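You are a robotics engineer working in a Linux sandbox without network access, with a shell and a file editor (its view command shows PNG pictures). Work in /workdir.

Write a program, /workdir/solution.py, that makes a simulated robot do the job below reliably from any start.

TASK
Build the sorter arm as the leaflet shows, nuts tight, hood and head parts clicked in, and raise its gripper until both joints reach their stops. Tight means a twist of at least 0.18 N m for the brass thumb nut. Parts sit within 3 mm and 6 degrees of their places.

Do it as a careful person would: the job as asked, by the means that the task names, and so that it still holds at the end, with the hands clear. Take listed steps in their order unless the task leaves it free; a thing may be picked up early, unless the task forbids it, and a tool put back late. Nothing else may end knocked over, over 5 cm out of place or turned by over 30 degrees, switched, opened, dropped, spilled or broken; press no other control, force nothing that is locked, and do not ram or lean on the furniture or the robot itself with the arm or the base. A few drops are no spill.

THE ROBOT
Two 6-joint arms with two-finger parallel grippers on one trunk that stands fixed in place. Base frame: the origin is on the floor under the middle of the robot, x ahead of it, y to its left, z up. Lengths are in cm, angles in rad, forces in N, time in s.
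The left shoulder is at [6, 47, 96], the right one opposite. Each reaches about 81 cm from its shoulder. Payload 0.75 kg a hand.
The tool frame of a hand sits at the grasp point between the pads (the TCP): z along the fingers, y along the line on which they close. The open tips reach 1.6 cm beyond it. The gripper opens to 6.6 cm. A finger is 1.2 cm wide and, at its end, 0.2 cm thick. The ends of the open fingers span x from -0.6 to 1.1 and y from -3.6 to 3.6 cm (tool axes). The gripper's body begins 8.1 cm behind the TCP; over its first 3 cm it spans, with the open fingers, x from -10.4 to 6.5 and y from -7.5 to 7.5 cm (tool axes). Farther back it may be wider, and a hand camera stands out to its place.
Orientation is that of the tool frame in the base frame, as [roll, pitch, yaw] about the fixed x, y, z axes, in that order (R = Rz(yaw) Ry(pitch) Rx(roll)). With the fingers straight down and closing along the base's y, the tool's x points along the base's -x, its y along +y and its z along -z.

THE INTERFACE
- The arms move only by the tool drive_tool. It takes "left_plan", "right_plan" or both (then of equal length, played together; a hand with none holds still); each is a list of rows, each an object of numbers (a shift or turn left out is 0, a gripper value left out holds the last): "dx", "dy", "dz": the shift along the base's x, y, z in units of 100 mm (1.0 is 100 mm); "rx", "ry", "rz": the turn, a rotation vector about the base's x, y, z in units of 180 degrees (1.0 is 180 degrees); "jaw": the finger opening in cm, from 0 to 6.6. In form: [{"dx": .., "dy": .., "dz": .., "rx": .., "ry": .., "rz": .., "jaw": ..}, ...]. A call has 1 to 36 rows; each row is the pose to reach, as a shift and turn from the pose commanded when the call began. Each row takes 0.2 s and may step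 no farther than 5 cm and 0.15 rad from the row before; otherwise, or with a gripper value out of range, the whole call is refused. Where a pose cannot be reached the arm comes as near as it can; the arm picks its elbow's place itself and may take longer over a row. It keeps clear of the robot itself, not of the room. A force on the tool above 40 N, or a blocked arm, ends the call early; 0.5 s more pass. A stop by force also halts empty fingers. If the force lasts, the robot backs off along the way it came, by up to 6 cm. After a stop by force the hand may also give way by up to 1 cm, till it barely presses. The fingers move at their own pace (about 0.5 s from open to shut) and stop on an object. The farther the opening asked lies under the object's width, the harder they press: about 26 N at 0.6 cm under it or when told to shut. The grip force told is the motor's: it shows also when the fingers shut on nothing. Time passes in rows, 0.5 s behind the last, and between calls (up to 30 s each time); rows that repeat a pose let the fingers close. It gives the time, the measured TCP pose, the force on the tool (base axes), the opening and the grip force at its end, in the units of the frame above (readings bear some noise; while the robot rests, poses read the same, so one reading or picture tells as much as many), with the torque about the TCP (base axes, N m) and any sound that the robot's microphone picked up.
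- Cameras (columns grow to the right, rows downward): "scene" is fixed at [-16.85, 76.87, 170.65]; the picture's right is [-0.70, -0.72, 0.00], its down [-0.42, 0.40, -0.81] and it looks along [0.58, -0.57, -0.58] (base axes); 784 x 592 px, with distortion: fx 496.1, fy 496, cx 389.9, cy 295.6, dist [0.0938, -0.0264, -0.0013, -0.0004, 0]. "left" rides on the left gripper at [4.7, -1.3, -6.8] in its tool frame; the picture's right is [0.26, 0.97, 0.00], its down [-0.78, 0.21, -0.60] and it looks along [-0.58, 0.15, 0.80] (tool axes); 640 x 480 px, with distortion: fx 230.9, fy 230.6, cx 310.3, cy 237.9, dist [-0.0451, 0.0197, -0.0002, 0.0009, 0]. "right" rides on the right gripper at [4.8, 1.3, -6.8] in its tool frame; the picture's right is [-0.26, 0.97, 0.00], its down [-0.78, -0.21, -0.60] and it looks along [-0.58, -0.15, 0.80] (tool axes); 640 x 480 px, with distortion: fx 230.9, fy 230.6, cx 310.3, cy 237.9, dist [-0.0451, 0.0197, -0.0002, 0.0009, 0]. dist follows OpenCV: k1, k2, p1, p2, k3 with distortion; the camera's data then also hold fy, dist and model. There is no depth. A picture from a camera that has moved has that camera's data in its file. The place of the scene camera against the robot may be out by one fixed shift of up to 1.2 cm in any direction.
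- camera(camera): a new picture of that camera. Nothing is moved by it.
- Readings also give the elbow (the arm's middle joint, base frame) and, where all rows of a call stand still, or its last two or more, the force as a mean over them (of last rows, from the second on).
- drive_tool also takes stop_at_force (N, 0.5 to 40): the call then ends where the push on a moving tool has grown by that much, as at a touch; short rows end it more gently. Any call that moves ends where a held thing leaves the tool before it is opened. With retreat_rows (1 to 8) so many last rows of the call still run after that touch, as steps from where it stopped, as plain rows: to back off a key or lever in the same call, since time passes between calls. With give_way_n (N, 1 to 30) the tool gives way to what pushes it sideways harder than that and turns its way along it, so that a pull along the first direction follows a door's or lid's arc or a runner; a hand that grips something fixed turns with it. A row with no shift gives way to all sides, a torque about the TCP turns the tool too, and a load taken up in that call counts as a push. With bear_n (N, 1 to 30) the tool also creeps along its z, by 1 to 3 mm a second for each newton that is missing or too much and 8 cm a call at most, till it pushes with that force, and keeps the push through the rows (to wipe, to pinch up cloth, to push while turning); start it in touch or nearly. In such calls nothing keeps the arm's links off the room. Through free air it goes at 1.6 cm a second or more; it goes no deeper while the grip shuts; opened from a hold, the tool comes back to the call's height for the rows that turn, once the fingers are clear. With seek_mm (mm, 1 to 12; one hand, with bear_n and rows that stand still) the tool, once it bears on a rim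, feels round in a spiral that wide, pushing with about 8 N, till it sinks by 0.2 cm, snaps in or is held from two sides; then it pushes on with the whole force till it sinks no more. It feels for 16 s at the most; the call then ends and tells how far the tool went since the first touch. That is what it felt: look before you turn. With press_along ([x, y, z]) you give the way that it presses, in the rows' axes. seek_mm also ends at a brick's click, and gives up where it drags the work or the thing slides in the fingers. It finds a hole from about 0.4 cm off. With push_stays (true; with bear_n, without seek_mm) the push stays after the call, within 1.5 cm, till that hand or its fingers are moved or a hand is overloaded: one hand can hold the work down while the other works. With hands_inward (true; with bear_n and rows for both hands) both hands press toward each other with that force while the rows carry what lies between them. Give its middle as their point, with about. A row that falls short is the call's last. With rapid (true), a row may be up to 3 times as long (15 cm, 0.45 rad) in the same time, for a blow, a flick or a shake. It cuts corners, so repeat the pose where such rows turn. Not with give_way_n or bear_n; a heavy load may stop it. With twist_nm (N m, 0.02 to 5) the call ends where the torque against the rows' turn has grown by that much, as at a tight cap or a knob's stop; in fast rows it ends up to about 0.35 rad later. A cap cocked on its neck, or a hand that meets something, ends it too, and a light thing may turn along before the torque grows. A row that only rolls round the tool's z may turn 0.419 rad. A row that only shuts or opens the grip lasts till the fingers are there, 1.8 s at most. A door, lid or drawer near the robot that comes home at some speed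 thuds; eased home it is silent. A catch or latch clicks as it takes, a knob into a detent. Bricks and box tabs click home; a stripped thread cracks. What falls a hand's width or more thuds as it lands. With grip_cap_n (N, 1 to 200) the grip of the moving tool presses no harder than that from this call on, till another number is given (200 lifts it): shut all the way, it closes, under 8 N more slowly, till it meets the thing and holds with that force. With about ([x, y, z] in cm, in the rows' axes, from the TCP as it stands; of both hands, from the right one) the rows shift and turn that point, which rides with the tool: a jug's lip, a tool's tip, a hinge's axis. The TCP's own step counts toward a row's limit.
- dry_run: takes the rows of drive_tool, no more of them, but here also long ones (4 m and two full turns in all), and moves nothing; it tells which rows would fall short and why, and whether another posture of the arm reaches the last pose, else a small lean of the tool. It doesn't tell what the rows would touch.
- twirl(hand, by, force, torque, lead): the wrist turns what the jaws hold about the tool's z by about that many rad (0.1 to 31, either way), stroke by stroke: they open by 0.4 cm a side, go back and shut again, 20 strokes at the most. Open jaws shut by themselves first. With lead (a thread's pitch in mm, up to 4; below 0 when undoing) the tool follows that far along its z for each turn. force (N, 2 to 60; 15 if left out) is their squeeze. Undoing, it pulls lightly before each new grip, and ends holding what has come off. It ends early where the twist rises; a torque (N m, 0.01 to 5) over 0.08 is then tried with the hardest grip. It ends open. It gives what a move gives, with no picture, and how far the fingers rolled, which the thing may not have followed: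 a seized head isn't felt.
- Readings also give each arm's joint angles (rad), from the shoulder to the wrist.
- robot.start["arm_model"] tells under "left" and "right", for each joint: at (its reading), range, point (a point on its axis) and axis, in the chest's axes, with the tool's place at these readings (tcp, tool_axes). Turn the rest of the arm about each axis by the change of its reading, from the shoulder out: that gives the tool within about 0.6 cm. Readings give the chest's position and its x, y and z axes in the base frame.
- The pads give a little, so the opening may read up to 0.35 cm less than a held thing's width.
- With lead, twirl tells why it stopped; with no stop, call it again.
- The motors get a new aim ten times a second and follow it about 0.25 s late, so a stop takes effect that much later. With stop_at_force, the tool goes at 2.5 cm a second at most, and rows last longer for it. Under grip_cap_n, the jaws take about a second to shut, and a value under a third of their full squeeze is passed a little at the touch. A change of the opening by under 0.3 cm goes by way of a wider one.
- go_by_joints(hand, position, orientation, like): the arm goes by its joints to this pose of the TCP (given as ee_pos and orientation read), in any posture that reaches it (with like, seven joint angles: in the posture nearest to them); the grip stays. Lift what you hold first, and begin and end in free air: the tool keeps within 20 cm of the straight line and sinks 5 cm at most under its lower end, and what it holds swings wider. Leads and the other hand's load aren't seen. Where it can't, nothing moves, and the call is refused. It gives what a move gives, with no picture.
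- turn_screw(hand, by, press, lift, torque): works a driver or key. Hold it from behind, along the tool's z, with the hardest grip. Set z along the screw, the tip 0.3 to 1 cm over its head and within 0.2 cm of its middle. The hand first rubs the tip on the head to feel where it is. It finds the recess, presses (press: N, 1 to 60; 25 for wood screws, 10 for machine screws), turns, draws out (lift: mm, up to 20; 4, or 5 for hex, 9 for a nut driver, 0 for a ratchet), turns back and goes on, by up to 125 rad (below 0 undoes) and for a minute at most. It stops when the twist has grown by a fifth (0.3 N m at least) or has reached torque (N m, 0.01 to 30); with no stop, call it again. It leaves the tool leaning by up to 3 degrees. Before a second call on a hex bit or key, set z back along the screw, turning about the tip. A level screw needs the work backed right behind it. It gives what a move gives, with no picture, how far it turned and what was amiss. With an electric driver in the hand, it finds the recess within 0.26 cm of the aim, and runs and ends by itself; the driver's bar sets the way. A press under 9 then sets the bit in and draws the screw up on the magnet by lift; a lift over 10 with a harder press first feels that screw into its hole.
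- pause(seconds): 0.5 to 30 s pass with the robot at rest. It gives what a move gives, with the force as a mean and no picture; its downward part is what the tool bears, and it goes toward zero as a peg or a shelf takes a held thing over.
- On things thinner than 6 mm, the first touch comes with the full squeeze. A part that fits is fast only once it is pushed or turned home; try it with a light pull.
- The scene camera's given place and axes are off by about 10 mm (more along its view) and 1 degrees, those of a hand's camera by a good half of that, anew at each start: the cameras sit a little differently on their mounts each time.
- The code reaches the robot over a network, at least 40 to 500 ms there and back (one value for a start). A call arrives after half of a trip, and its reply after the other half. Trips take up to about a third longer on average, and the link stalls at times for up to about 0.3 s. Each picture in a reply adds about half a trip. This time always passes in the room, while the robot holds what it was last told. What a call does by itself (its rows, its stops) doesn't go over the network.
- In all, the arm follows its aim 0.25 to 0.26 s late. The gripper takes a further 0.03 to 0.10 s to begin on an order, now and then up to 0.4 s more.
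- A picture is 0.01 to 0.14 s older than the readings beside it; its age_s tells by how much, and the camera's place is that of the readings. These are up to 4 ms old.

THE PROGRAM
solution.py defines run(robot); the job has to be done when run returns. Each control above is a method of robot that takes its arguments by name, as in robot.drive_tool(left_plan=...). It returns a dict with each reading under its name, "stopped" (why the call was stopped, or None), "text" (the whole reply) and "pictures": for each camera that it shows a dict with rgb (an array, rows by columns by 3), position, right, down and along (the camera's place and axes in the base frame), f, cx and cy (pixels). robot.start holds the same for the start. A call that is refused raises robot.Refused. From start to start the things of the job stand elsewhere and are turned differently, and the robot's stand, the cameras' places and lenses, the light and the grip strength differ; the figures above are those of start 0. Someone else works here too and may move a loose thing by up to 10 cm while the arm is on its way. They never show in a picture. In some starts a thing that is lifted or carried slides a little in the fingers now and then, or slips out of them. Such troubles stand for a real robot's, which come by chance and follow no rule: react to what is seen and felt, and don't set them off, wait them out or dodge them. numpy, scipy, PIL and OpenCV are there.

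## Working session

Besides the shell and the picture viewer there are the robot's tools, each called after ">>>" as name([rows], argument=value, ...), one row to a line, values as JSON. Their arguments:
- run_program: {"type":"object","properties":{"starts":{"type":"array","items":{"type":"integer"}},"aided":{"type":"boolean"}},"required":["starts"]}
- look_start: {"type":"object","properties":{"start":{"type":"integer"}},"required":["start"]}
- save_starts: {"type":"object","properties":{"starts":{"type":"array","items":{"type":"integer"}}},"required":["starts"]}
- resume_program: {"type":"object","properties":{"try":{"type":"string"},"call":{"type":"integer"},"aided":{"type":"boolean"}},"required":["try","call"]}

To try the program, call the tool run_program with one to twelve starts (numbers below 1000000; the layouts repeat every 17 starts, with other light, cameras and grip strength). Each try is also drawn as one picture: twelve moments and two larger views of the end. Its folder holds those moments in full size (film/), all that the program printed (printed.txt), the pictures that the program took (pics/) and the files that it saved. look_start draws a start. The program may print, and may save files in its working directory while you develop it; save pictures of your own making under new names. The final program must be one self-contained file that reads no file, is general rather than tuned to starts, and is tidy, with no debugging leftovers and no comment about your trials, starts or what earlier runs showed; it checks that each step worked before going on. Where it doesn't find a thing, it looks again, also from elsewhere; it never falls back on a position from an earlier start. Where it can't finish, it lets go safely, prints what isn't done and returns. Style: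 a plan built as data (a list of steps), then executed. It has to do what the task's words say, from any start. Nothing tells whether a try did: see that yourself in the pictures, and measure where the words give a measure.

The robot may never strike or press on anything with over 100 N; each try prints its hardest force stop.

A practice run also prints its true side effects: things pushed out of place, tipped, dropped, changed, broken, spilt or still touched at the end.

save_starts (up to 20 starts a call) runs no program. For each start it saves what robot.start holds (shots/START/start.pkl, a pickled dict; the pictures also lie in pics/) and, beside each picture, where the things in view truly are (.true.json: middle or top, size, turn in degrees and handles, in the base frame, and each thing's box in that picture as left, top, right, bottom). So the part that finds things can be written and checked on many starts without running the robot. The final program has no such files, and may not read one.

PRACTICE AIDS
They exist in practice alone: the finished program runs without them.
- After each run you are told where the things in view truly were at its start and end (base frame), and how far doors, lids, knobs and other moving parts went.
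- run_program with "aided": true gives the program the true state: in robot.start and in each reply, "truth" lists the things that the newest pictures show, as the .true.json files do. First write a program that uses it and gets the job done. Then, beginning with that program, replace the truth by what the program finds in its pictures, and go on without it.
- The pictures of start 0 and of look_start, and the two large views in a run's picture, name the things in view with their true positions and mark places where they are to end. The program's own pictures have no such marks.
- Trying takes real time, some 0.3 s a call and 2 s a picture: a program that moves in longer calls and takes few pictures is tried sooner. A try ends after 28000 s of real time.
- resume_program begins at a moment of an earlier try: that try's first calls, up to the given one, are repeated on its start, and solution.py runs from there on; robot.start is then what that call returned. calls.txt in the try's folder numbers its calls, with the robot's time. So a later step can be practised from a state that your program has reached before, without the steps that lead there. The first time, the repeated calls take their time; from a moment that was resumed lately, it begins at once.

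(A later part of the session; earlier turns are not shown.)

```bash
cd /workdir; sed -n 1,270p src/h_skills.py
```

```text
# ---------------------------------------------------------------- skills

# Poses to look from: (ahead, aside, heading, lean), for the base from the robot and for the parts from the base.
LOOKOUTS = ((26, 20, 0, 15), (22, 10, 0, 22), (33, 28, -25, 8), (30, 14, 0, 3))
SURVEYS = (((-11, 26, 0, 12), (-1, 44, -90, 0), (-11, 47, 0, 12), (-1, 24, 90, 0)),
           ((-16, 36, 0, 15), (-3, 56, -70, 0), (-5, 32, 0, 0), (-8, 38, 70, 0)),
           ((-18, 22, 0, 10), (-8, 36, -110, 0), (-16, 58, 0, 10), (3, 46, 30, 10)))
DITHER = 0.1 * np.array([(0, 0, 0), (0, 0, 0), (1, 0, 0), (0, 1, 0), (-1, 0, 0), (0, -1, 0)])
LIGHT_GRIP, TIGHT = 10, 0.3


def stance(arm, place, heading, lean):
    """A pose to look from, as near to that place as the arm reaches."""
    tool = pose(place, rot_z(heading * DEG) @ rot_y(-lean * DEG) @ DOWN)
    for _ in range(60):
        if arm.angles_for(tool) is not None and arm.chain.stretch(tool) < 59:
            return tool
        tool = shifted(tool, unit((arm.chain.shoulder - tool[:3, 3]) * (1, 1, 0)))
    raise Trouble(f'the {arm.side} arm has no pose to look from')


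def squared(grasp, in_hand):
    """The part's pose in the hand once the fingers have centred it and turned it square."""
    frame = pose(axes=rot(np.cross(in_hand[:3, :3] @ grasp.tool[:3, 1], (0, 1, 0)))) @ in_hand
    return shifted(frame, (0, -apply(frame, grasp.tool[:3, 3])[1], 0))


def sits(step, seat):
    """Whether a part with that step from its seat is in it."""
    return norm(step[:2]) < 0.3 and step[2] < 0.45 + seat.entry * seat.threaded and norm(step[3:]) < 6 * DEG


def nearest_turn(kind, frame, like):
    return min(turns_of(kind, frame), key=lambda turn: norm(difference(turn, like)[3:]))


class Worker(Bench):
    def __init__(self, robot):
        super().__init__(robot)
        self.views, self.origin, self.lost_at, self.base_known = [], None, None, False

    # -- getting about

    def move(self, arm, tool, jaw=None):
        angles = arm.angles_for(tool)
        if angles is None:
            raise Trouble(f'the {arm.side} arm does not reach')
        stopped = arm.follow(Room(self, arm.held).way(arm, angles) if self.base_known else [angles], jaw=jaw)
        if stopped:
            raise Trouble(stopped)

    def park(self, arm):
        home = stance(arm, (26, 40 * arm.sign, 106), 0, 0)
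        if norm(difference(arm.tool, home)[:3]) > 6:
            self.move(arm, home)

    def travel(self, arm, tool, jaw=None):
        self.park(self.arms[arm is self.arms[0]])
        self.move(arm, tool, jaw)

    # -- finding things

    def lookout(self, arm, ahead, aside, heading, lean):
        return stance(arm, (ahead, aside * arm.sign + 3, 105), heading * arm.sign, lean)

    def find_base(self):
        """Learns how each camera sits on its hand, and where the base stands."""
        for place in LOOKOUTS:
            for arm in self.arms:
                self.move(arm, self.lookout(arm, *place), WIDE_OPEN)
            self.views = [self.look(arm) for arm in self.arms]
            for view in self.views:
                view.arm.mount = inv(fit_mount(view).frame)
                if self.base_known and self.sight_base(view) or self.search_base(view):
                    self.base_known = True
            if self.base_known:
                return
        raise Trouble('the base is not to be seen')

    def can_look_from(self, arm, tool):
        return Room(self, arm.held).spare(arm, arm.angles_for(tool)) > 1.5

    def find_base_again(self):
        for place, arm in itertools.product(LOOKOUTS, self.arms):
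            if not arm.held and self.can_look_from(arm, self.lookout(arm, *place)):
                self.travel(arm, self.lookout(arm, *place), WIDE_OPEN)
                view = self.look(arm)
                fit = self.fit_base(view)
                if self.sight_base(view) if fit and fit.score > 0.55 else self.search_base(view):
                    return
        raise Trouble('the base is not to be seen')

    def sweep(self, arm, places):
        """Looks over the desk on that arm's side of the base."""
        views = []
        for ahead, aside, heading, lean in places:
            x, y = self.base.frame[:2, 3]
            self.move(arm, stance(arm, (x + ahead, y + aside * arm.sign, 100), heading * arm.sign, lean), WIDE_OPEN)
            views.append(self.look(arm))
            self.sight_base(views[-1])
        return views

    def survey(self):
        for places in SURVEYS[:2]:
            if self.missing():
                self.views += [view for arm in self.arms for view in self.sweep(arm, places)]
                self.take_stock(self.views)
                note('stock', len(self.parts), *[p.kind.name for p in self.parts if check_truth(self, p) > 1.5])  # dev

    def search_seat(self, seat):
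        """Looks whether a part that was lost lies in its seat."""
        kind = KINDS[seat.kind]
        for landing in landings(self, Room(self), seat, self.arms, grasps_of(kind))[:1]:
            arm, part = landing.arm, Thing(kind.solid, self.base.frame @ seat.frame, kind)
            self.parts.append(part)
            self.travel(arm, raised(part.frame @ landing.cant @ landing.grasp.tool, seat.entry + HOVER), landing.grasp.wide)
            view = self.look(arm)
            self.sight_base(view)
            fit = self.sight_part(view, part, 1.2)
            note(' in seat?', fit and fit.merit, self.offset_of(part, seat), true_error(self, part, seat.frame))  # dev
            if not fit or fit.merit < 0.45:
                self.parts.remove(part)
            elif sits(self.offset_of(part, seat), seat):
                self.register(part, seat)

    def search(self, seat):
        """Looks for a missing part, first where it was lost."""
        kind, lost_at, self.lost_at = KINDS[seat.kind], self.lost_at, None
        if lost_at is not None and norm((lost_at - apply(self.base.frame, seat.place))[:2]) < 6:
            self.search_seat(seat)
        arms = self.arms[::-1] if lost_at is not None and lost_at[1] < self.base.frame[1, 3] else self.arms
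        views = {arm: [] for arm in arms}
        for places, arm in itertools.product(SURVEYS, arms):
            if kind in self.missing():
                self.park(self.arms[arm is self.arms[0]])
                views[arm] += self.sweep(arm, places)
                for part in [part for part in self.parts if not part.seat]:
                    if self.weigh(views[arm], part.kind, part.frame, [self.base])[0] < 0.25:
                        self.parts.remove(part)
                self.take_stock(views[arm], 28)
                note('stock', len(self.parts), *[p.kind.name for p in self.parts if check_truth(self, p) > 1.5])  # dev
        if not self.loose(kind) and not self.part_in(seat):
            raise Trouble(f'the {kind.name} is not to be seen')

    def lose(self, part, trouble):
        self.parts.remove(part)
        self.lost_at = part.frame[:3, 3]
        self.renew_landmarks()
        raise Trouble(f'the {part.kind.name} {trouble}')

    def close_look(self, arm, part, slack):
        view = self.look(arm)
        fit = self.sight_part(view, part, slack)
        if not fit:
            self.mistakes.append((part.kind, part.frame[:3, 3]))
            self.lose(part, 'is not where it was')
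        return view, fit

    # -- taking and placing

    def pick(self, part, leg):
        arm, grasp = leg.arm, leg.grasp
        part.frame = leg.frame
        self.travel(arm, raised(part.frame @ grasp.tool, PICK_HOVER), grasp.wide)
        self.close_look(arm, part, 1.2)
        if tilt_of(inv(leg.frame) @ part.frame) > 10 * DEG:
            raise Trouble(f'the {part.kind.name} lies tilted')
        arm.glide(raised(part.frame @ grasp.tool, PICK_HOVER - 1.5), raised(part.frame @ grasp.tool, 1.8))
        view, fit = self.close_look(arm, part, 0.4)
        self.check_turn(view, part, fit)
        for _ in range(3):
            goal = part.frame @ grasp.tool
            arm.settle(raised(goal, 1.5), 0.12, 2)
            arm.glide(goal, free=False)
            view, fit = self.close_look(arm, part, 0.25)
            error = difference(inv(part.frame @ grasp.tool) @ arm.tool, np.eye(4))
            note(' at', fit.merit, error)  # dev
            if (np.abs(error) < (0.2, 0.3, 0.2, 0.06, 0.06, 0.08)).all():
                break
        self.check_turn(view, part, fit)
        arm.grip(0.0)
        if not -0.45 < arm.gap - grasp.width < grasp.play:
            note(' gap', arm.gap - grasp.width)  # dev
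            arm.grip(grasp.wide)
            self.setbacks.append((arm, grasp.tool[:3, 1]))
            raise Trouble(f'the fingers did not close on the {part.kind.name}')
        arm.held, arm.grasp, arm.in_hand = part, grasp, squared(grasp, inv(arm.tool) @ part.frame)
        self.origin = part.frame
        arm.glide(raised(arm.tool, PICK_HOVER))
        self.check_hold(arm)
        fit = self.sight_held(self.look(arm))
        note(' held', fit.merit, fit.step, arm.gap - grasp.width)  # dev

    def check_hold(self, arm):
        part = arm.held
        if part and arm.gap < arm.grasp.width - 0.7:
            part.frame, arm.held = arm.tool @ arm.in_hand, None
            self.lose(part, 'slipped out of the fingers')

    def sight_work(self, arm, target, touching=False):
        """Looks at the base and the held part; gives the part's step from its target in the base's frame."""
        self.check_hold(arm)
        view = self.look(arm)
        base = self.fit_base(view) if touching else self.sight_base(view)
        if not base and not touching:
            raise Trouble('the base is not where it was')
        held = self.sight_held(view)
        frame = view.eye @ base.frame if touching and base else self.base.frame
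        error = difference(inv(frame) @ arm.held.frame, target)
        note('  touch' if touching else '  see', base and base.score, held.merit, error, true_error(self, arm.held, target), f'F{arm.force[2]:.0f}')  # dev
        return error

    def tool_for(self, arm, target, height=0.0):
        return raised(self.base.frame @ target @ inv(arm.in_hand), height)

    def align(self, arm, target, height):
        for _ in range(3):
            arm.settle(self.tool_for(arm, target, height))
            before = self.tool_for(arm, target)
            self.sight_work(arm, target)
            if norm(difference(self.tool_for(arm, target), before) * (1, 1, 0.5, 6, 6, 6)) < 0.12:
                break

    def lower(self, arm, target, entry, play=0.3):
        """Brings the held part down to its target, through the guide that begins entry above it."""
        self.travel(arm, self.tool_for(arm, target, entry + HOVER))
        self.sight_work(arm, target)
        for offset in DITHER:
            aim = shifted(target, offset * play / 0.3)
            self.align(arm, aim, entry + 0.6)
            arm.touch_down(self.tool_for(arm, aim, entry - 0.4), entry + 0.6)
            error = self.sight_work(arm, target, touching=True)
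            if error[2] < 0.25 and norm(error[:2]) < play:
                return
        self.setbacks.append((arm, arm.grasp.tool[:3, 1]))
        raise Trouble(f'the {arm.held.kind.name} does not go into its place')

    def let_go(self, arm):
        arm.relax()
        arm.held.frame = arm.tool @ arm.in_hand
        arm.grip(max(arm.gap, arm.grasp.width) + 0.6)
        arm.held = None
        clear = raised(arm.tool, 3.0)
        if arm.glide(clear):
            arm.glide(clear)

    def put_back(self, arm):
        """Sets the held part down where it was picked up."""
        goal = self.origin @ inv(arm.in_hand)
        self.travel(arm, raised(goal, 2.0))
        self.check_hold(arm)
        arm.touch_down(raised(goal, 0.2), 1.2)
        self.let_go(arm)

    def is_filled(self, seat):
        """Whether a part sits there, once any missing part of that kind has been looked for."""
        if not self.part_in(seat) and KINDS[seat.kind] in self.missing():
            self.search(seat)
        return self.part_in(seat) is not None

    def landings_for(self, arm, seat):
        """The ways into the seat with the part held as it is."""
        return landings(self, Room(self, arm.held), seat, [arm], [replace(arm.grasp, tool=inv(arm.in_hand))])

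    def fetch(self, seat):
        """Gets a part for the seat into a hand that can put it there, if need be by way of a rest on the base."""
        kind = KINDS[seat.kind]
        for arm in self.arms:
```

```bash
cd /workdir; sed -n 271,500p src/h_skills.py; cat src/i_main.py
```

```text
            if arm.held:
                if self.landings_for(arm, seat) and len(self.setbacks) < 2:
                    return self.landings_for(arm, seat)[0]
                self.put_back(arm)
        parts = self.loose(kind)
        for _ in range(3):
            legs = [(plan_leg(self, part, seat), part) for part in parts]
            leg, part = best_of([(leg.cost, leg, part) for leg, part in legs], f'no hand can take the {kind.name}')
            note(seat.kind, leg.arm.side, describe(leg.grasp), leg.cost, 'relay' * (leg.rest is not None))  # dev
            self.pick(part, leg)
            if leg.rest is not None:
                self.lower(leg.arm, inv(self.base.frame) @ leg.rest, 0.5)
                self.let_go(leg.arm)
            elif self.landings_for(leg.arm, seat):
                return self.landings_for(leg.arm, seat)[0]
            else:
                self.setbacks.append((leg.arm, leg.grasp.tool[:3, 1]))
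                self.put_back(leg.arm)
            parts = [part]
        raise Trouble(f'no hand can bring the {kind.name} to its place')

    def offset_of(self, part, seat):
        return difference(nearest_turn(part.kind, inv(self.base.frame) @ part.frame, seat.frame), seat.frame)

    def inspect(self, arm, part, seat):
        """Looks at a part that is on the base; gives its step from the seat, or None if it isn't seen there."""
        view = self.look(arm)
        self.sight_base(view)
        fit = self.sight_part(view, part, 0.3)
        note(' done', fit and fit.merit, self.offset_of(part, seat), true_error(self, part, seat.frame))  # dev
        return fit and self.offset_of(part, seat)

    def register(self, part, seat):
        """Notes the part as being in its seat, where its guides leave it little play."""
        play = np.array([0.1, 0.1, 0, 0, 0, 0.02])
        step = np.clip(self.offset_of(part, seat), -play, play + (0, 0, seat.entry * seat.threaded, 0, 0, 0))
        part.frame, part.seat = self.base.frame @ nudged(seat.frame, step), seat
        self.renew_landmarks()

    def put(self, seat):
        if self.is_filled(seat):
            return
        landing = self.fetch(seat)
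        arm, part = landing.arm, landing.arm.held
        mark('held')  # dev
        clicks = self.clicks + 1
        self.lower(arm, seat.frame @ landing.cant, seat.entry)
        if seat.clicks and not tilt_of(landing.cant):
            self.push_home(arm, self.tool_for(arm, seat.frame), clicks)
        self.let_go(arm)
        part.frame = self.base.frame @ seat.frame
        step = self.inspect(arm, part, seat)
        if step is None:
            self.lose(part, 'is not seen in its place')
        if not sits(step, seat):
            raise Trouble(f'the {seat.kind} does not sit in its place')
        self.register(part, seat)

    # -- fastening

    def push_home(self, arm, goal, clicks):
        """Pushes on beneath the goal, ever harder, till so many parts have clicked in."""
        for depth in np.arange(0.4, 3.3, 0.4):
            if self.clicks >= clicks or arm.force[2] > 28 or arm.glide(raised(goal, -depth), pace=0.6, free=False):
                break
            note('  push', depth, arm.force, difference(arm.tool, goal))  # dev

    def click(self, seat):
        """Presses on the part, and then on those before it, till each of them has been heard to click in."""
        parts = [part for part in self.parts if part.seat and part.seat.clicks]
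        for part in sorted(parts, key=lambda part: norm(np.subtract(part.seat.place, seat.place))):
            if self.clicks < len(parts):
                arm, goal = plan_press(self, part)
                note('press', part.kind.name, arm.side, tilt_of(goal @ pose(axes=DOWN)) / DEG)  # dev
                self.travel(arm, raised(goal, 2.5), 0.0)
                self.sight_base(self.look(arm))
                arm, goal = plan_press(self, part)
                arm.settle(raised(goal, 0.8), 0.15)
                self.push_home(arm, raised(goal, 0.2), self.clicks + 1)
                arm.glide(raised(goal, 2.5))
        if self.clicks < len(parts):
            raise Trouble(f'the {seat.kind} does not click in')

    def start_nut(self, seat):
        """Sets a nut on its stud and turns it, pressing lightly, till it withstands a light pull."""
        if self.is_filled(seat):
            return
        arm = self.fetch(seat).arm
        nut, top = arm.held, raised(seat.frame, seat.entry - 0.1)
        mark('held')  # dev
        self.lower(arm, top, 0.1, 0.19)
        say(self, arm, 'on', seat)  # dev
        while arm.rolled < STROKE - 0.3 and apply(inv(self.base.frame @ seat.frame) @ arm.tool, NUT_HOLD)[2] > 0.85:
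            stopped = arm.roll(min(STROKE / 2, STROKE - arm.rolled), twist_nm=0.15)
            say(self, arm, 'first', seat)  # dev
            if stopped:
                break
        self.check_hold(arm)
        arm.in_hand = inv(arm.tool) @ self.base.frame @ top
        self.sight_work(arm, top, touching=True)
        arm.relax()
        say(self, arm, 'relaxed', seat)  # dev
        arm.glide(raised(arm.tool, 0.6), pace=0.6, free=False)
        say(self, arm, 'pulled', seat)  # dev
        step = self.sight_work(arm, top, touching=True)
        if norm(step[:2]) > 0.25 or step[2] > 0.2:
            raise Trouble('the nut does not take the thread')
        self.let_go(arm)
        nut.frame = self.base.frame @ top
        self.register(nut, seat)

    def nut_height(self, arm, nut):
        step = self.inspect(arm, nut, nut.seat)
        if step is None or norm(step[:2]) > 0.5:
            self.lose(nut, 'is not seen on its stud')
        self.register(nut, nut.seat)
        return step[2]

    def tighten(self, seat):
        """Runs the nut down in strokes with a light grip, then draws it tight with a hard one."""
        self.start_nut(seat)
        nut = self.part_in(seat)
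        arm, axes = plan_spin(self, nut)
        note('spin', arm.side, tilt_of(pose(axes=axes @ DOWN)) / DEG)  # dev

        def poise():
            return spin_pose(self.base.frame @ seat.frame, axes, self.offset_of(nut, seat)[2])

        def astray():
            return norm(apply(arm.tool, NUT_HOLD) - apply(poise(), NUT_HOLD))

        self.travel(arm, raised(poise(), 2.0), NUT_OPEN)
        resists = False
        for _ in range(24):
            height = self.nut_height(arm, nut)
            if astray() > 0.2:
                arm.settle(poise(), 0.1)
                arm.relax()
            if resists and height < 0.2 and self.draw_tight(arm):
                arm.glide(raised(arm.tool, 3.0))
                return
            arm.grip(0.0, LIGHT_GRIP)
            say(self, arm, 'shut', seat)  # dev
            resists = False
            while arm.gap > 2.2 and not resists and arm.rolled < STROKE - 0.5 and astray() < 0.45:
                resists = arm.roll(min(STROKE, STROKE - arm.rolled), twist_nm=0.1) is not None or arm.twist > 0.1
                say(self, arm, 'roll', seat)  # dev
            arm.grip(NUT_OPEN)
            if astray() > 0.35:
                arm.glide(raised(arm.tool, 1.8))
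            arm.roll(-STROKE - arm.rolled)
        raise Trouble('the nut does not get tight')

    def draw_tight(self, arm):
        arm.grip(0.0)
        for _ in range(18):
            if arm.gap < 2.2 or arm.twist > TIGHT or arm.roll(0.03, rest=4):
                break
            note('  tight', f'{arm.angles[5]:.3f} lag {arm.angles[5] - arm.aim[5]:.3f} tw {arm.twist:.3f}', arm.gap, arm.force)  # dev
        tight = arm.gap > 2.2 and arm.twist > TIGHT
        arm.relax()
        arm.grip(NUT_OPEN)
        return tight

    # -- raising

    def push_to_stops(self, arm, end, firmness):
        """Pushes on beyond the end of the lift, till the hand has come no farther in so many steps."""
        stalls = 0
        for distance in np.arange(0.4, 4.9, 0.4):
            before = arm.tool
            stopped = arm.glide(shifted(end, distance * self.base.frame[:3, :3] @ STOPWARD), pace=0.6, free=False)
            stalls = stalls + 1 if norm(difference(arm.tool, before)[:3]) < 0.1 else 0
            self.look(arm)  # dev
            note(' over', distance, arm.force, difference(inv(self.base.frame) @ arm.tool, inv(self.base.frame) @ end), joints_now())  # dev
            if stopped or stalls >= firmness and distance > 2:
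                break

    def lift_arm(self):
        """Hooks a finger under the forearm's tube and lifts it till the stops hold it back."""
        arm, along, flip = plan_lift(self)
        note('lift', arm.side, along, flip)  # dev

        def tool(shares, bearing=False):
            return hook(self.base.frame, along, flip, shares, bearing)

        for backing in (BACKED_OFF, pose((0, 0, -4))):
            self.travel(arm, tool(self.shares) @ backing, HOOK_OPEN)
            view = self.look(arm)
            self.sight_base(view)
            self.sight_head(view)
        mark('side')  # dev
        if arm.glide(tool(self.shares) @ backing, tool(self.shares)):
            raise Trouble('the fingers do not get around the forearm')
        stopped = arm.glide(*(tool(shares, True) for shares in np.linspace(self.shares, 1, 11)), pace=0.8, free=False)
        if stopped:
            self.sight_head(self.look(arm))
        else:
            self.push_to_stops(arm, tool(1, True), 3 + 2 * len(self.setbacks))
            self.move_joints(np.ones(2))
        arm.glide(tool(self.shares), tool(self.shares) @ BACKED_OFF)
        distance = self.sight_head(self.look(arm))
        if distance is None or distance > 0.6:
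            self.setbacks.append((arm, along))
            raise Trouble('the head is not seen at the top')

    # -- after trouble

    def recover(self):
        """Makes sure of what the hands hold and of where the base is."""
        for arm in self.arms:
            self.check_hold(arm)
        if self.base_known:
            for arm in self.arms:
                view = self.look(arm)
                fit = self.fit_base(view)
                if fit and fit.score > 0.6 and fit.found > 60 and norm(difference(view.eye @ fit.frame, self.base.frame)[:2]) < 0.5:
                    return
            self.find_base_again()

    def stand_clear(self):
        for arm in self.arms:
            if arm.held:
                self.put_back(arm)
        for arm in self.arms:
            self.park(arm)


# ---------------------------------------------------------------- the job

@dataclass(frozen=True)
class Step:
    goal: str
    skill: object
    seat: Seat = None


PLAN = [
    Step('base found', Worker.find_base),
    Step('parts found', Worker.survey),
    Step('turret servo in its pocket', Worker.put, TURRET_POCKET),
    Step('battery in its bay', Worker.put, BATTERY_BAY),
    *(Step(f'large servo {k} in its cradle', Worker.put, seat) for k, seat in enumerate(CRADLES, 1)),
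    *(Step(f'strap {k} on its posts', Worker.put, seat) for k, seat in enumerate(STRAP_POSTS, 1)),
    *(Step(f'thumb nut {k} {goal}', skill, seat) for k, seat in enumerate(STUDS, 1)
      for goal, skill in (('on its stud', Worker.start_nut), ('tight', Worker.tighten))),
    Step('servo board on its pins', Worker.put, BOARD_PINS),
    *(Step(f'{seat.kind} {goal}', skill, seat) for seat in (HOOD_PAD, *HEAD_POCKETS)
      for goal, skill in (('in its place', Worker.put), ('clicked in', Worker.click))),
    Step('arm raised to its stops', Worker.lift_arm),
    Step('hands clear', Worker.stand_clear),
]
ATTEMPTS = 8


def carry_out(worker, step):
    worker.setbacks.clear()
    for attempt in range(ATTEMPTS):
        try:
            if attempt:
                worker.recover()
            step.skill(worker, *[step.seat] if step.seat else [])
            return True
        except (Trouble, worker.robot.Refused) as trouble:
            print(f'{step.goal}: {trouble}')
            note('TROUBLE', step.goal, trouble)  # dev
            mark('trouble')  # dev
    return False


def run(robot):
    worker = Worker(robot)
    for number, step in enumerate(PLAN):
        if not carry_out(worker, step):
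            carry_out(worker, PLAN[-1])
            print('Not done:', ', '.join(step.goal for step in PLAN[number:-1]) or step.goal)
            return
    print('The sorter arm is built and raised.')
```

```bash
cd /workdir; cat dev/aid.py dev/log.py dev/full.py dev/lib.py dev/show.py dev/calls.py dev/ed.py; nproc; free -g; ls runs | tail -20; du -sh runs
```

```text
_S = {'robot': None, 'bench': None, 'keep': None, 'step': 0}
_NAMES={'large servo':'large servo','servo strap':'strap','turret servo':'turret servo','servo board':'servo board','battery pack':'battery','brass thumb nut':'thumb nut','board hood':'hood','wrist servo':'wrist servo','wrist camera':'wrist camera','claw gripper':'claw'}
_CENTRE={'large servo':(0,.35,1.25),'strap':(0,0,.3),'thumb nut':(0,0,.7),'turret servo':(0,0,3),'wrist servo':(0,0,1.6),'servo board':(0,0,.8),'battery':(0,0,1),'hood':(0,0,1.5),'wrist camera':(.3,0,2.2),'claw':(2.3,0,1.1)}
def _fmt(a):
    if isinstance(a, np.ndarray):
        if a.shape == (6,): return '[' + ' '.join(f'{v*10:.1f}' for v in a[:3]) + '|' + ' '.join(f'{v/DEG:.1f}' for v in a[3:]) + ']'
        return '[' + ' '.join(f'{v:.2f}' for v in a.ravel()) + ']'
    if isinstance(a, (float, np.floating)): return f'{a:.2f}'
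    return str(a)
def note(*a):
    r = _S['robot']
    with open('notes.txt', 'a') as f: f.write(f'{r.n if r else 0} ' + ' '.join(_fmt(x) for x in a) + '\n')
def keep(tag, view, fit):
    r = _S['robot']
    if r is None or not hasattr(fit, 'agree') or len(fit.agree) != len(fit.outline.points): return
    with open('fits.pkl', 'ab') as f:
        _pk.dump(dict(n=r.n, tag=tag, side=view.arm.side, frame=fit.frame, merit=fit.merit, score=fit.score, points=apply(fit.frame, fit.outline.points).astype('f4'), agree=fit.agree.astype('f4'), telling=fit.outline.telling.astype('i1')), f)
def describe(g):
    x = g.tool[:3, 0]; return f'{math.degrees(math.atan2(x[1], x[0])):.0f}/{math.degrees(math.asin(x[2])):.0f}'
def _truth(name, near):
    r = _S['robot']
    T = [t for t in r.truth if _NAMES.get(t['name']) == name]
    return min(T, key=lambda t: norm(np.array(t['centre']) - near)) if T else None
def check_truth(b, p):
    c = apply(p.frame, _CENTRE[p.kind.name]); T = [t for t in _S['robot'].seen if _NAMES.get(t['name']) == p.kind.name]
    if not T: return 0
    t = min(T, key=lambda t: norm(np.array(t['centre']) - c)); per = 360 / p.kind.folds
    return norm(np.array(t['centre']) - c) + abs((math.degrees(yaw_of(p.frame)) - t['yaw'] + per / 2) % per - per / 2) / 20
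def true_error(b, p, target):
    r = _S['robot']; B = [t for t in r.seen if t['name'] == 'sorter arm base']
    t = _truth(p.kind.name, apply(p.frame, _CENTRE[p.kind.name]))
    if not B or t is None: return ''
    base = pose([*B[-1]['centre'][:2], 75.6], rot_z(B[-1]['yaw'] * DEG))
    e = apply(inv(base), t['centre']) - apply(target, _CENTRE[p.kind.name]); per = 360 / p.kind.folds
    return 'T[' + ' '.join(f'{v*10:.1f}' for v in e) + f"|t{t.get('tilt', 0):.0f} {(t['yaw'] - math.degrees(yaw_of(base @ target)) + per / 2) % per - per / 2:.1f}]"
_SEATS = [TURRET_POCKET, BATTERY_BAY, *CRADLES, *STRAP_POSTS, *STUDS, BOARD_PINS, HOOD_PAD, *HEAD_POCKETS]
_ARM = 'errors in_hand mount aim sense order command bias reading angles gap force twist reply clicks'.split()
def mark(tag):
    b, r = _S['bench'], _S['robot']
    if b is None: return
    d = dict(step=_S['step'], tag=tag, arms=[{**{k: getattr(a, k) for k in _ARM}, 'reply': {k: v for k, v in a.reply.items() if k not in ('pictures', 'truth')}, 'held': b.parts.index(a.held) if a.held else None, 'grasp': a.grasp and grasps_of(a.held.kind).index(a.grasp) if a.held else None} for a in b.arms],
             state=b.calibration.state, cov=b.calibration.covariance, tints=b.tints, base=b.base.frame, seen=r.seen[-40:] if tag == 'look' else r.seen, truth=r.truth, origin=b.origin, lost_at=b.lost_at, shares=b.shares, known=b.base_known, mistakes=[(k.name, p) for k, p in b.mistakes],
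             parts=[{**{k: v for k, v in vars(p).items() if k not in ('solid', 'kind')}, 'kind': p.kind.name, 'seat': _SEATS.index(p.seat) if p.seat else None} for p in b.parts])
    _os.makedirs('ck', exist_ok=True); _pk.dump(d, open(f'ck/{r.n}.pkl' if tag != 'look' else f'ck/{r.n}.look', 'wb'))
    if tag != 'look': note('MARK', _S['step'], tag)
def restore(cls, robot, d):
    start = robot.start
    robot.start = {**start, 'pictures': {s: dict(right=(1, 0, 0), down=(0, 1, 0), along=(0, 0, 1), position=(0, 0, 0)) for s in ('left', 'right')}}
    for s in ('left', 'right'):
        for k, v in (('ee_pos', (30, 0, 100)), ('orientation', (3.1, 0, 3.1)), ('joint angles', [0] * 7), ('finger_gap', 0), ('gripper_force', 0), ('wrist_force', (0, 0, 0)), ('torque', (0, 0, 0))): robot.start.setdefault(f'{s}_{k}', v)
    relax, Arm.relax = Arm.relax, lambda s: None
    b = cls(robot); Arm.relax = relax
    b.parts = []
    for p in d['parts']:
        t = Thing(KINDS[p['kind']].solid, p['frame'], KINDS[p['kind']]); vars(t).update({k: v for k, v in p.items() if k != 'kind'}); t.seat = None if p.get('seat') is None else _SEATS[p['seat']]; b.parts.append(t)
    for a, s in zip(b.arms, d['arms']):
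        a.bias = np.zeros(6); a.clicks = 0; vars(a).update(s); a.held = None if s['held'] is None else b.parts[s['held']]; a.grasp = grasps_of(a.held.kind)[s['grasp']] if a.held and s.get('grasp') is not None else None
    b.calibration.state, b.calibration.covariance, b.tints, b.base.frame = d['state'], d['cov'], d['tints'], d['base']
    b.lost_at = d.get('lost_at'); b.shares = d.get('shares', np.zeros(2)); b.base.solid = base_solid(b.shares)
    b.renew_landmarks(); robot.seen = d['seen']; robot.truth = d.get('truth', []); b.origin = d.get('origin'); b.base_known = d.get('known', True); b.mistakes = [(KINDS[k], p) for k, p in d.get('mistakes', [])]; _S['step'] = d['step']
    return b
def begin(cls, robot):
    robot = _S['robot'] = Logged(robot)
    if _RESUME:
        import base64
        d = _pk.loads(base64.b64decode(_RESUME)); b = restore(cls, robot, d); robot.n = _RESUME_AT
    else: b = cls(robot)
    _S['bench'] = b
    return b
def say(b, arm, tag, seat):
    note('  ' + tag, f'q6 {arm.angles[5]:.2f} tw {arm.twist:.3f} gap {arm.gap:.2f}', arm.force, apply(inv(b.base.frame @ seat.frame) @ arm.tool, (0, 0, 1.2)) * 10)
def joints_now():
    r = _S['robot']
    return ' '.join(f"{t['name'][:4]} {t.get('now', t['centre'])}" for t in r.truth if t['name'] in ('forearm', 'upper arm', 'sorter arm base'))
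def execute(robot, plan):
    b = begin(Worker, robot)
    while _S['step'] < len(plan):
        step = plan[_S['step']]
        if not carry_out(b, step):
            note('GAVE UP', step.goal); return
        _S['step'] += 1
        mark('step')
    note('FINISHED')


import pickle as _pk, time as _time, os as _os
class Logged:
    """dev wrapper: records every call"""
    def __init__(s,robot):
        s._r=robot; s.start=robot.start; s.Refused=robot.Refused; s.n=0; s.tag=''; s.truth=[]; s.seen=[]
        s.f=open('log.pkl','wb'); s._put('start',{},robot.start,0)
    def _put(s,name,kw,r,dt):
        d={k:v for k,v in r.items() if k!='pictures'}
        if r.get('truth'):
            s.truth=r['truth']
            for t in r['truth']:
                s.seen=[u for u in s.seen if not (u['name']==t['name'] and (t['name']=='sorter arm base' or norm(np.subtract(u['centre'],t['centre']))<1))][-150:]+[t]
        if r.get('pictures'):
            d['pictures']={c:{k:v for k,v in p.items() if k!='rgb'} for c,p in r['pictures'].items()}
        _pk.dump(dict(n=s.n,name=name,kw=kw,r=d,dt=dt,tag=s.tag),s.f); s.f.flush()
        if name!='camera' and name!='start':
            extra=r.get('stopped') or ''
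            for key in r:
                if not key.startswith(('left','right','chest','stop')) and key not in ('stopped','text','t','truth','pictures'): extra+=f' {key}={r[key]}'
            for line in r.get('text','').split('\n'):
                if line and not line.startswith(('left','right','chest','t:','stopped')) and line.split(':')[0] not in r: extra+=' // '+line
                if 'out of reach' in line: extra+=' // '+line
            if extra: note('   !',extra)
    def __getattr__(s,name):
        fn=getattr(s._r,name)
        def call(**kw):
            t=_time.time(); s.n+=1
            r=fn(**kw); s._put(name,kw,r,_time.time()-t); s.reply=r; return r
        return call


def run(robot):
    execute(robot, PLAN)
import sys,pickle,glob,time,json
sys.path.insert(0,'/workdir/dev')
def _load(*names):
    for n in names:
        f=glob.glob(f'/workdir/src/{n}_*.py')[0]
        exec(compile(open(f).read(),f,'exec'),globals())
import os
_load(*[n for n in os.environ.get('MODS','abcdefghi') if glob.glob(f'/workdir/src/{n}_*.py')])
from rd import read_log, rgb as withrgb
from sheet import sheet
from plot import panel, grid
np.set_printoptions(precision=2,suppress=True,linewidth=200)
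def campose(p):
    u,_,vt=np.linalg.svd(np.array([p['right'],p['down'],p['along']],float).T); return pose(p['position'],u@vt)
def toolpose(r,side): return pose(r[side+'_ee_pos'],Rotation.from_euler('xyz',r[side+'_orientation']).as_matrix())
def overlay(pic,items,k=3,crop=None,pad=25,size=None,raw=None,turn=True):
    """items: (points in the camera frame, colours)"""
    im=np.clip(pic.rgb if raw is None else raw,0,255).astype('u1')
    px=[pic.pixels(ideal_of(p)) for p,c in items]
    if crop is None: crop=(0,0,640,480)
    elif isinstance(crop,str):
        a=px[0] if len(px[0]) else np.array([[320,200]]); lo=a.min(0)-pad;hi=a.max(0)+pad
        if size: m=(lo+hi)/2;h=(hi-lo).max()/2;lo=m-h;hi=m+h
        crop=(*lo,*hi)
    if size: k=size/(crop[2]-crop[0])
    M=np.array([[k,0,-k*crop[0]],[0,k,-k*crop[1]]],float)
    im=cv2.warpAffine(im,M,(int(round((crop[2]-crop[0])*k)),int(round((crop[3]-crop[1])*k))),flags=cv2.INTER_CUBIC)
    for a,(p,c) in zip(px,items):
        c=np.broadcast_to(c,(len(a),3))
        for q,cc in zip(a,c): cv2.circle(im,(int((q[0]-crop[0])*k*16),int((q[1]-crop[1])*k*16)),int(16*(1.0 if k<3 else 1.3)),tuple(int(v) for v in cc),-1,cv2.LINE_AA,4)
    return im[::-1,::-1].copy() if turn else im
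def fitdots(f):
    if not hasattr(f,'agree') or len(f.agree)!=len(f.outline.points): return (np.zeros((0,3)),(0,0,0))
    return (apply(f.frame,f.outline.points),np.where((f.agree>0.2)[:,None],(0,255,0),np.where((f.outline.telling>0)[:,None],(255,0,255),(0,200,255))))
def label(im,t):
    for i,s in enumerate(t.split('\n')):
        cv2.putText(im,s,(3,13+14*i),0,0.45,(0,0,0),3);cv2.putText(im,s,(3,13+14*i),0,0.45,(255,255,0),1)
    return im
def bundle(make,par,free,views,iters=6,reaches=None,psig=0.5,verbose=True):
    """views: dicts pic, frame (solid in the camera), others(callable or list), sig; fits the free parameters and all the frames"""
    names=list(free); p0=np.array([par[n] for n in names])
    for it in range(iters):
        reach=(reaches or [4,4,3,3,2,2,2,2,2,2])[it]
        S=Solid(make(par)); dC=[]
        for n in names:
            q=dict(par);q[n]+=1e-3; dC.append((np.concatenate([np.r_[p[1],p[2]] for p in make(q)])-S.corners)/1e-3)
        dC=np.array(dC); K=len(names); A=np.eye(K)/psig**2; b=(p0-np.array([par[n] for n in names]))/psig**2; back=[]; rs=[]
        for v in views:
            pic=v['pic']; o=Outline(pic,S,v['frame'],v.get('others',()),2.5)
            if len(o.points)<10: back.append(None); continue
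            off,q=o.measure(pic,v['frame'],reach)
            if 'mask' in v: q=q*v['mask'](o)
            P=apply(v['frame'],o.points); al=(ideal_of(P)*o.normal).sum(1); rate=np.c_[o.normal,-al]*(pic.focal/P[:,2:])
            c=P.mean(0); Jv=np.c_[rate,np.cross(P-c,rate)]; e=S.edges[o.edge]
            dP=dC[:,e[:,0]]*(1-o.share)[:,None]+dC[:,e[:,1]]*o.share[:,None]
            Jp=np.einsum('knj,nj->nk',dP,rate@v['frame'][:3,:3])
            w=q/(1+(off/(0.4*reach))**2)**2; rs.append(off[q>0.3])
            H=(Jv.T*w)@Jv+np.diag(1/np.array(v.get('sig',[1,1,1,.1,.1,.1]))**2); B=(Jv.T*w)@Jp; g=(Jv.T*w)@off; Hi=np.linalg.inv(H)
            A+=(Jp.T*w)@Jp-B.T@Hi@B; b+=(Jp.T*w)@off-B.T@Hi@g; back.append((Hi,B,g,c))
        d=np.linalg.solve(A,b)
        for n,x in zip(names,d): par[n]+=x
        for v,k in zip(views,back):
            if k is None: continue
            s=k[0]@(k[2]-k[1]@d); v['frame']=nudged(pose(k[3]),s)@pose(-k[3])@v['frame']
        if verbose: print('it',it,'median |r|',np.median(abs(np.concatenate(rs))).round(3),len(np.concatenate(rs)))
    sd=np.sqrt(np.diag(np.linalg.inv(A)))
    print('  '.join(f'{n}={par[n]:.2f}'+(f'(~{s:.2f})' if s>0.03 else '') for n,s in zip(names,sd)))
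    return par
def joints(r,side): return np.array(r[side+'_joint angles'])[[0,1,3,4,5,6]]
def chain(side): return Chain([6,47 if side=='left' else -47,96],-1 if side=='left' else 1)
def truebase(r):
    b=[t for t in r['truth'] if t['name']=='sorter arm base'][0]
    return pose([*b['centre'][:2],75.6],rot_z(b['yaw']*DEG))
def shots_of(L):
    """yields (entry, side, picture data, last readings)"""
    last=None
    for e in L:
        if 'left_finger_gap' in e['r']: last=e['r']
        if e['name']=='camera':
            s=e['kw']['camera']; yield e,s,withrgb(e['r']['pictures'][s]),last
NAMES={'large servo':'large servo','servo strap':'strap','turret servo':'turret servo','servo board':'servo board','battery pack':'battery','brass thumb nut':'thumb nut','board hood':'hood','wrist servo':'wrist servo','wrist camera':'wrist camera','claw gripper':'claw'}
CENTRE={'large servo':(0,.35,1.25),'strap':(0,0,.3),'thumb nut':(0,0,.7),'turret servo':(0,0,3),'wrist servo':(0,0,1.6),'servo board':(0,0,.8),'battery':(0,0,1),'hood':(0,0,1.5),'wrist camera':(.3,0,2.2),'claw':(2.3,0,1.1)}
def truth_parts(things):
    return [(NAMES[t['name']],pose(t['centre'],rot_z(t['yaw']*DEG))@pose(-np.array(CENTRE[NAMES[t['name']]])),t.get('tilt',0)) for t in things if t['name'] in NAMES]
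def layout(n):
    lay=pickle.load(open('/workdir/dev/layouts.pkl','rb'))
    if n%17 in lay: return lay[n%17]
    out=[]
    for c in ('scene','left','right'):
        for t in json.load(open(f'/workdir/shots/{n%17}/pics/000_{c}.true.json'))['things']:
            if not any(u['name']==t['name'] and norm(np.subtract(u['centre'],t['centre']))<0.5 for u in out): out.append(t)
    return out
class Replay:
    def __init__(s,L): s.start=L[0]['r']; s.next=None
    def camera(s,camera): return s.next
def replay_survey(run):
    L=read_log(run); R=Replay(L); b=Bench(R); views=[]; known=False
    for e in L[1:]:
        if e['name']!='camera':
            for a in b.arms: a.take(e['r'])
            continue
        s=e['kw']['camera']; a=b.arms[s=='right']; withrgb(e['r']['pictures'][s]); R.next=e['r']; v=b.look(a)
        if e['tag']=='first':
            a.mount=inv(fit_mount(v).frame); f=(known and b.sight_base(v)) or b.search_base(v); known=known or bool(f)
        else: f=b.sight_base(v)
        v.fit=f; views.append(v)
    return b,views
exec(open('/workdir/dev/log.py').read()); exec(open('/workdir/dev/aid.py').read())
def note(*a): print(*[_fmt(x) for x in a])
def mark(*a): pass
def keep(*a): pass
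class Dummy:
    def __init__(s): s.start={}; s.truth=[]; s.seen=[]; s.n=0
def load(run,n=None):
    if n is None: n=max(int(os.path.basename(f)[:-4]) for f in glob.glob(f'/workdir/runs/{run}/ck/*.pkl'))
    _S['robot']=r=Dummy(); return restore(Worker,r,pickle.load(open(f'/workdir/runs/{run}/ck/{n}.pkl','rb')))
@functools.lru_cache(None)
def picfiles(run):
    calls=[e['n'] for e in read_log(run) if e['name']=='camera']
    files=sorted(glob.glob(f'/workdir/runs/{run}/pics/*.png'),key=lambda f:int(os.path.basename(f).split('_')[0]))
    files=[f for f in files if not os.path.basename(f).startswith('000')]
    return dict(zip(calls[::-1],files[::-1]))
def picdata(run,n):
    f=picfiles(run)[n]
    d=json.load(open(f[:-4]+'.json')); d['rgb']=cv2.imread(f)[...,::-1].copy(); return d
def read_fits(run):
    out=[]
    with open(f'/workdir/runs/{run}/fits.pkl','rb') as f:
        while True:
            try: out.append(pickle.load(f))
            except (EOFError,pickle.UnpicklingError): return out
def offset(run): return 0
def at_look(run,n):
    _S['robot']=r=Dummy(); b=restore(Worker,r,pickle.load(open(f'/workdir/runs/{run}/ck/{n}.look','rb'))); r.n=n
    side=picfiles(run)[n].split('_')[-1][:-4]; arm=b.arms[side=='right']
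    return b,View(arm,picdata(run,n),b.tints[side])
from lib import *
# usage: show.py [size] run:n[:tag] ...   (n negative: from the end)
args=sys.argv[1:]; size=int(args.pop(0)) if args[0].isdigit() else 400; ims=[]; run=None
for a in args:
    p=a.split(':')
    if '_' in p[0]: run=p.pop(0).replace('_','_start'); F=read_fits(run)
    n=int(p[0]); mode=p[1] if len(p)>1 else ''
    if n<0: n=sorted({f['n'] for f in F})[n]
    fs=[f for f in F if f['n']==n]; d=picdata(run,n); pic=Picture(d)
    items=[(f['points'],np.where((f['agree']>0.2)[:,None],(0,255,0),np.where((f['telling']>0)[:,None],(255,0,255),(0,200,255)))) for f in fs[::-1]]
    if mode=='full' or not items: im=overlay(pic,items,crop=(0,0,640,480),size=size,raw=d['rgb'])
    else:
        if 'r' in mode: items=[(items[0][0],items[0][1])]; 
        im=overlay(pic,items,crop='auto',size=size,raw=np.clip(255*(d['rgb']/255.)**0.75,0,255),pad=60 if 'w' in mode else 25)
        if 'r' in mode:
            px=pic.pixels(ideal_of(items[0][0])); pad=60 if 'w' in mode else 25; lo=px.min(0)-pad;hi=px.max(0)+pad;m=(lo+hi)/2;h=(hi-lo).max()/2
            im=overlay(pic,[],crop=(*(m-h),*(m+h)),size=size,raw=np.clip(255*(d['rgb']/255.)**0.75,0,255))
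    ims.append(label(im,f"{run[-2:]}:{n} "+' '.join(f"{f['merit']:.2f}" for f in fs)))
sheet(ims,'/workdir/v/a.png',max(1,min(len(ims),1600//size)),1,False)
from lib import *
from lib import _fmt
run=sys.argv[1].replace('_','_start'); side={'l':'left','r':'right'}[sys.argv[2]]; a,b=int(sys.argv[3]),int(sys.argv[4]); last=None
for e in read_log(run):
    r=e['r']
    if side+'_ee_pos' in r:
        T=toolpose(r,side)
        if a<=e['n']<=b:
            rows=e['kw'].get(side+'_plan',[]); row=rows[-1] if rows else {}
            print(e['n'],e['name'][:5],len(rows),'cmd',_fmt(np.array([row.get(k,0)*s for k,s in zip(('dx','dy','dz','rx','ry','rz'),(10,10,10,np.pi,np.pi,np.pi))])),'got',_fmt(difference(T,last)),'F',np.array(r[side+'_wrist_force']),'g',r[side+'_finger_gap'],{k:v for k,v in e['kw'].items() if 'plan' not in k} or '',r['stopped'] or '')
        last=T
    elif a<=e['n']<=b: print(e['n'],e['name'])
def sub(f,a,b,n=1):
    f='/workdir/'+f if f[0]!='/' else f
    s=open(f).read(); assert a in s,(f,a); open(f,'w').write(s.replace(a,b) if n==0 else s.replace(a,b,n))
def between(f,a,b,new):
    f='/workdir/'+f if f[0]!='/' else f; s=open(f).read(); i=s.index(a); j=s.index(b,i) if b else len(s); open(f,'w').write(s[:i]+new+s[j:])
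2
               total        used        free      shared  buff/cache   available
Mem:               3           0           3           0           0           3
Swap:              0           0           0
015_start5
016_start16
017_start1
017_start11
017_start16
018_start15
019_start1
019_start11
019_start15
019_start16
020_start11
021_start15
022_start100
022_start101
022_start102
022_start103
022_start104
022_start105
022_start106
022_start107
2.0G	runs
```

```bash
cd /workdir; for s in 100 101 102 103 104 105 106 107; do echo == $s; grep -E "TROUBLE|GAVE|FINISHED" runs/022_start$s/notes.txt | head -14; done
```

```text
== 100
33 TROUBLE turret servo in its pocket the turret servo slipped out of the fingers
87 TROUBLE turret servo in its pocket the turret servo is not to be seen
142 TROUBLE turret servo in its pocket the turret servo is not to be seen
197 TROUBLE turret servo in its pocket the turret servo is not to be seen
252 TROUBLE turret servo in its pocket the turret servo is not to be seen
307 TROUBLE turret servo in its pocket the turret servo is not to be seen
362 TROUBLE turret servo in its pocket the turret servo is not to be seen
417 TROUBLE turret servo in its pocket the turret servo is not to be seen
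417 GAVE UP turret servo in its pocket
== 101
557 TROUBLE wrist camera in its place it lies the other way round
611 TROUBLE arm raised to its stops the head is not seen at the top
645 FINISHED
== 102
105 TROUBLE turret servo in its pocket the turret servo does not go into its place
675 TROUBLE wrist camera in its place the wrist camera does not go into its place
729 TROUBLE wrist camera in its place the wrist camera does not go into its place
839 TROUBLE claw in its place the claw does not go into its place
892 TROUBLE arm raised to its stops the head is not seen at the top
903 TROUBLE arm raised to its stops the head is not seen at the top
914 TROUBLE arm raised to its stops the head is not seen at the top
925 TROUBLE arm raised to its stops the head is not seen at the top
936 TROUBLE arm raised to its stops the head is not seen at the top
947 TROUBLE arm raised to its stops the head is not seen at the top
958 TROUBLE arm raised to its stops the head is not seen at the top
969 TROUBLE arm raised to its stops the head is not seen at the top
969 GAVE UP arm raised to its stops
== 103
237 TROUBLE thumb nut 1 on its stud the thumb nut lies tilted
243 TROUBLE thumb nut 1 on its stud the thumb nut lies tilted
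427 TROUBLE thumb nut 2 on its stud the thumb nut lies tilted
433 TROUBLE thumb nut 2 on its stud the thumb nut lies tilted
439 TROUBLE thumb nut 2 on its stud the thumb nut lies tilted
445 TROUBLE thumb nut 2 on its stud the thumb nut lies tilted
451 TROUBLE thumb nut 2 on its stud the thumb nut lies tilted
457 TROUBLE thumb nut 2 on its stud the thumb nut lies tilted
463 TROUBLE thumb nut 2 on its stud the thumb nut lies tilted
469 TROUBLE thumb nut 2 on its stud the thumb nut lies tilted
469 GAVE UP thumb nut 2 on its stud
== 104
111 TROUBLE turret servo in its pocket the turret servo does not go into its place
168 TROUBLE turret servo in its pocket the turret servo does not go into its place
730 FINISHED
== 105
561 TROUBLE servo board on its pins the servo board lies tilted
640 TROUBLE hood in its place the hood is not to be seen
698 TROUBLE hood in its place the hood is not to be seen
756 TROUBLE hood in its place the hood is not to be seen
814 TROUBLE hood in its place the hood is not to be seen
872 TROUBLE hood in its place the hood is not to be seen
930 TROUBLE hood in its place the hood is not to be seen
988 TROUBLE hood in its place the hood is not to be seen
1046 TROUBLE hood in its place the hood is not to be seen
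1046 GAVE UP hood in its place
== 106
211 TROUBLE strap 1 on its posts no hand can bring the strap to its place
873 TROUBLE arm raised to its stops the left arm fell short
884 TROUBLE arm raised to its stops the head is not seen at the top
895 TROUBLE arm raised to its stops the head is not seen at the top
906 TROUBLE arm raised to its stops the head is not seen at the top
917 TROUBLE arm raised to its stops the head is not seen at the top
928 TROUBLE arm raised to its stops the head is not seen at the top
939 TROUBLE arm raised to its stops the head is not seen at the top
950 TROUBLE arm raised to its stops the head is not seen at the top
950 GAVE UP arm raised to its stops
== 107
142 TROUBLE turret servo in its pocket the turret servo does not go into its place
212 TROUBLE turret servo in its pocket the turret servo does not go into its place
317 TROUBLE large servo 2 in its cradle the base is not where it was
323 TROUBLE large servo 2 in its cradle the base is not where it was
330 TROUBLE large servo 2 in its cradle the base is not where it was
336 TROUBLE large servo 2 in its cradle the base is not where it was
344 TROUBLE large servo 2 in its cradle the base is not where it was
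351 TROUBLE large servo 2 in its cradle the base is not where it was
357 TROUBLE large servo 2 in its cradle the base is not where it was
716 TROUBLE thumb nut 1 tight the nut does not get tight
948 TROUBLE thumb nut 1 tight the left arm does not reach
1089 TROUBLE thumb nut 1 tight the left arm does not reach
1374 TROUBLE wrist servo in its place the base is not where it was
1378 TROUBLE wrist servo in its place stopped in row 10 (right hand): the force on the tool passed its limit at 40 N (the readings are from after the stop); the commanded pose is now the measured one
```

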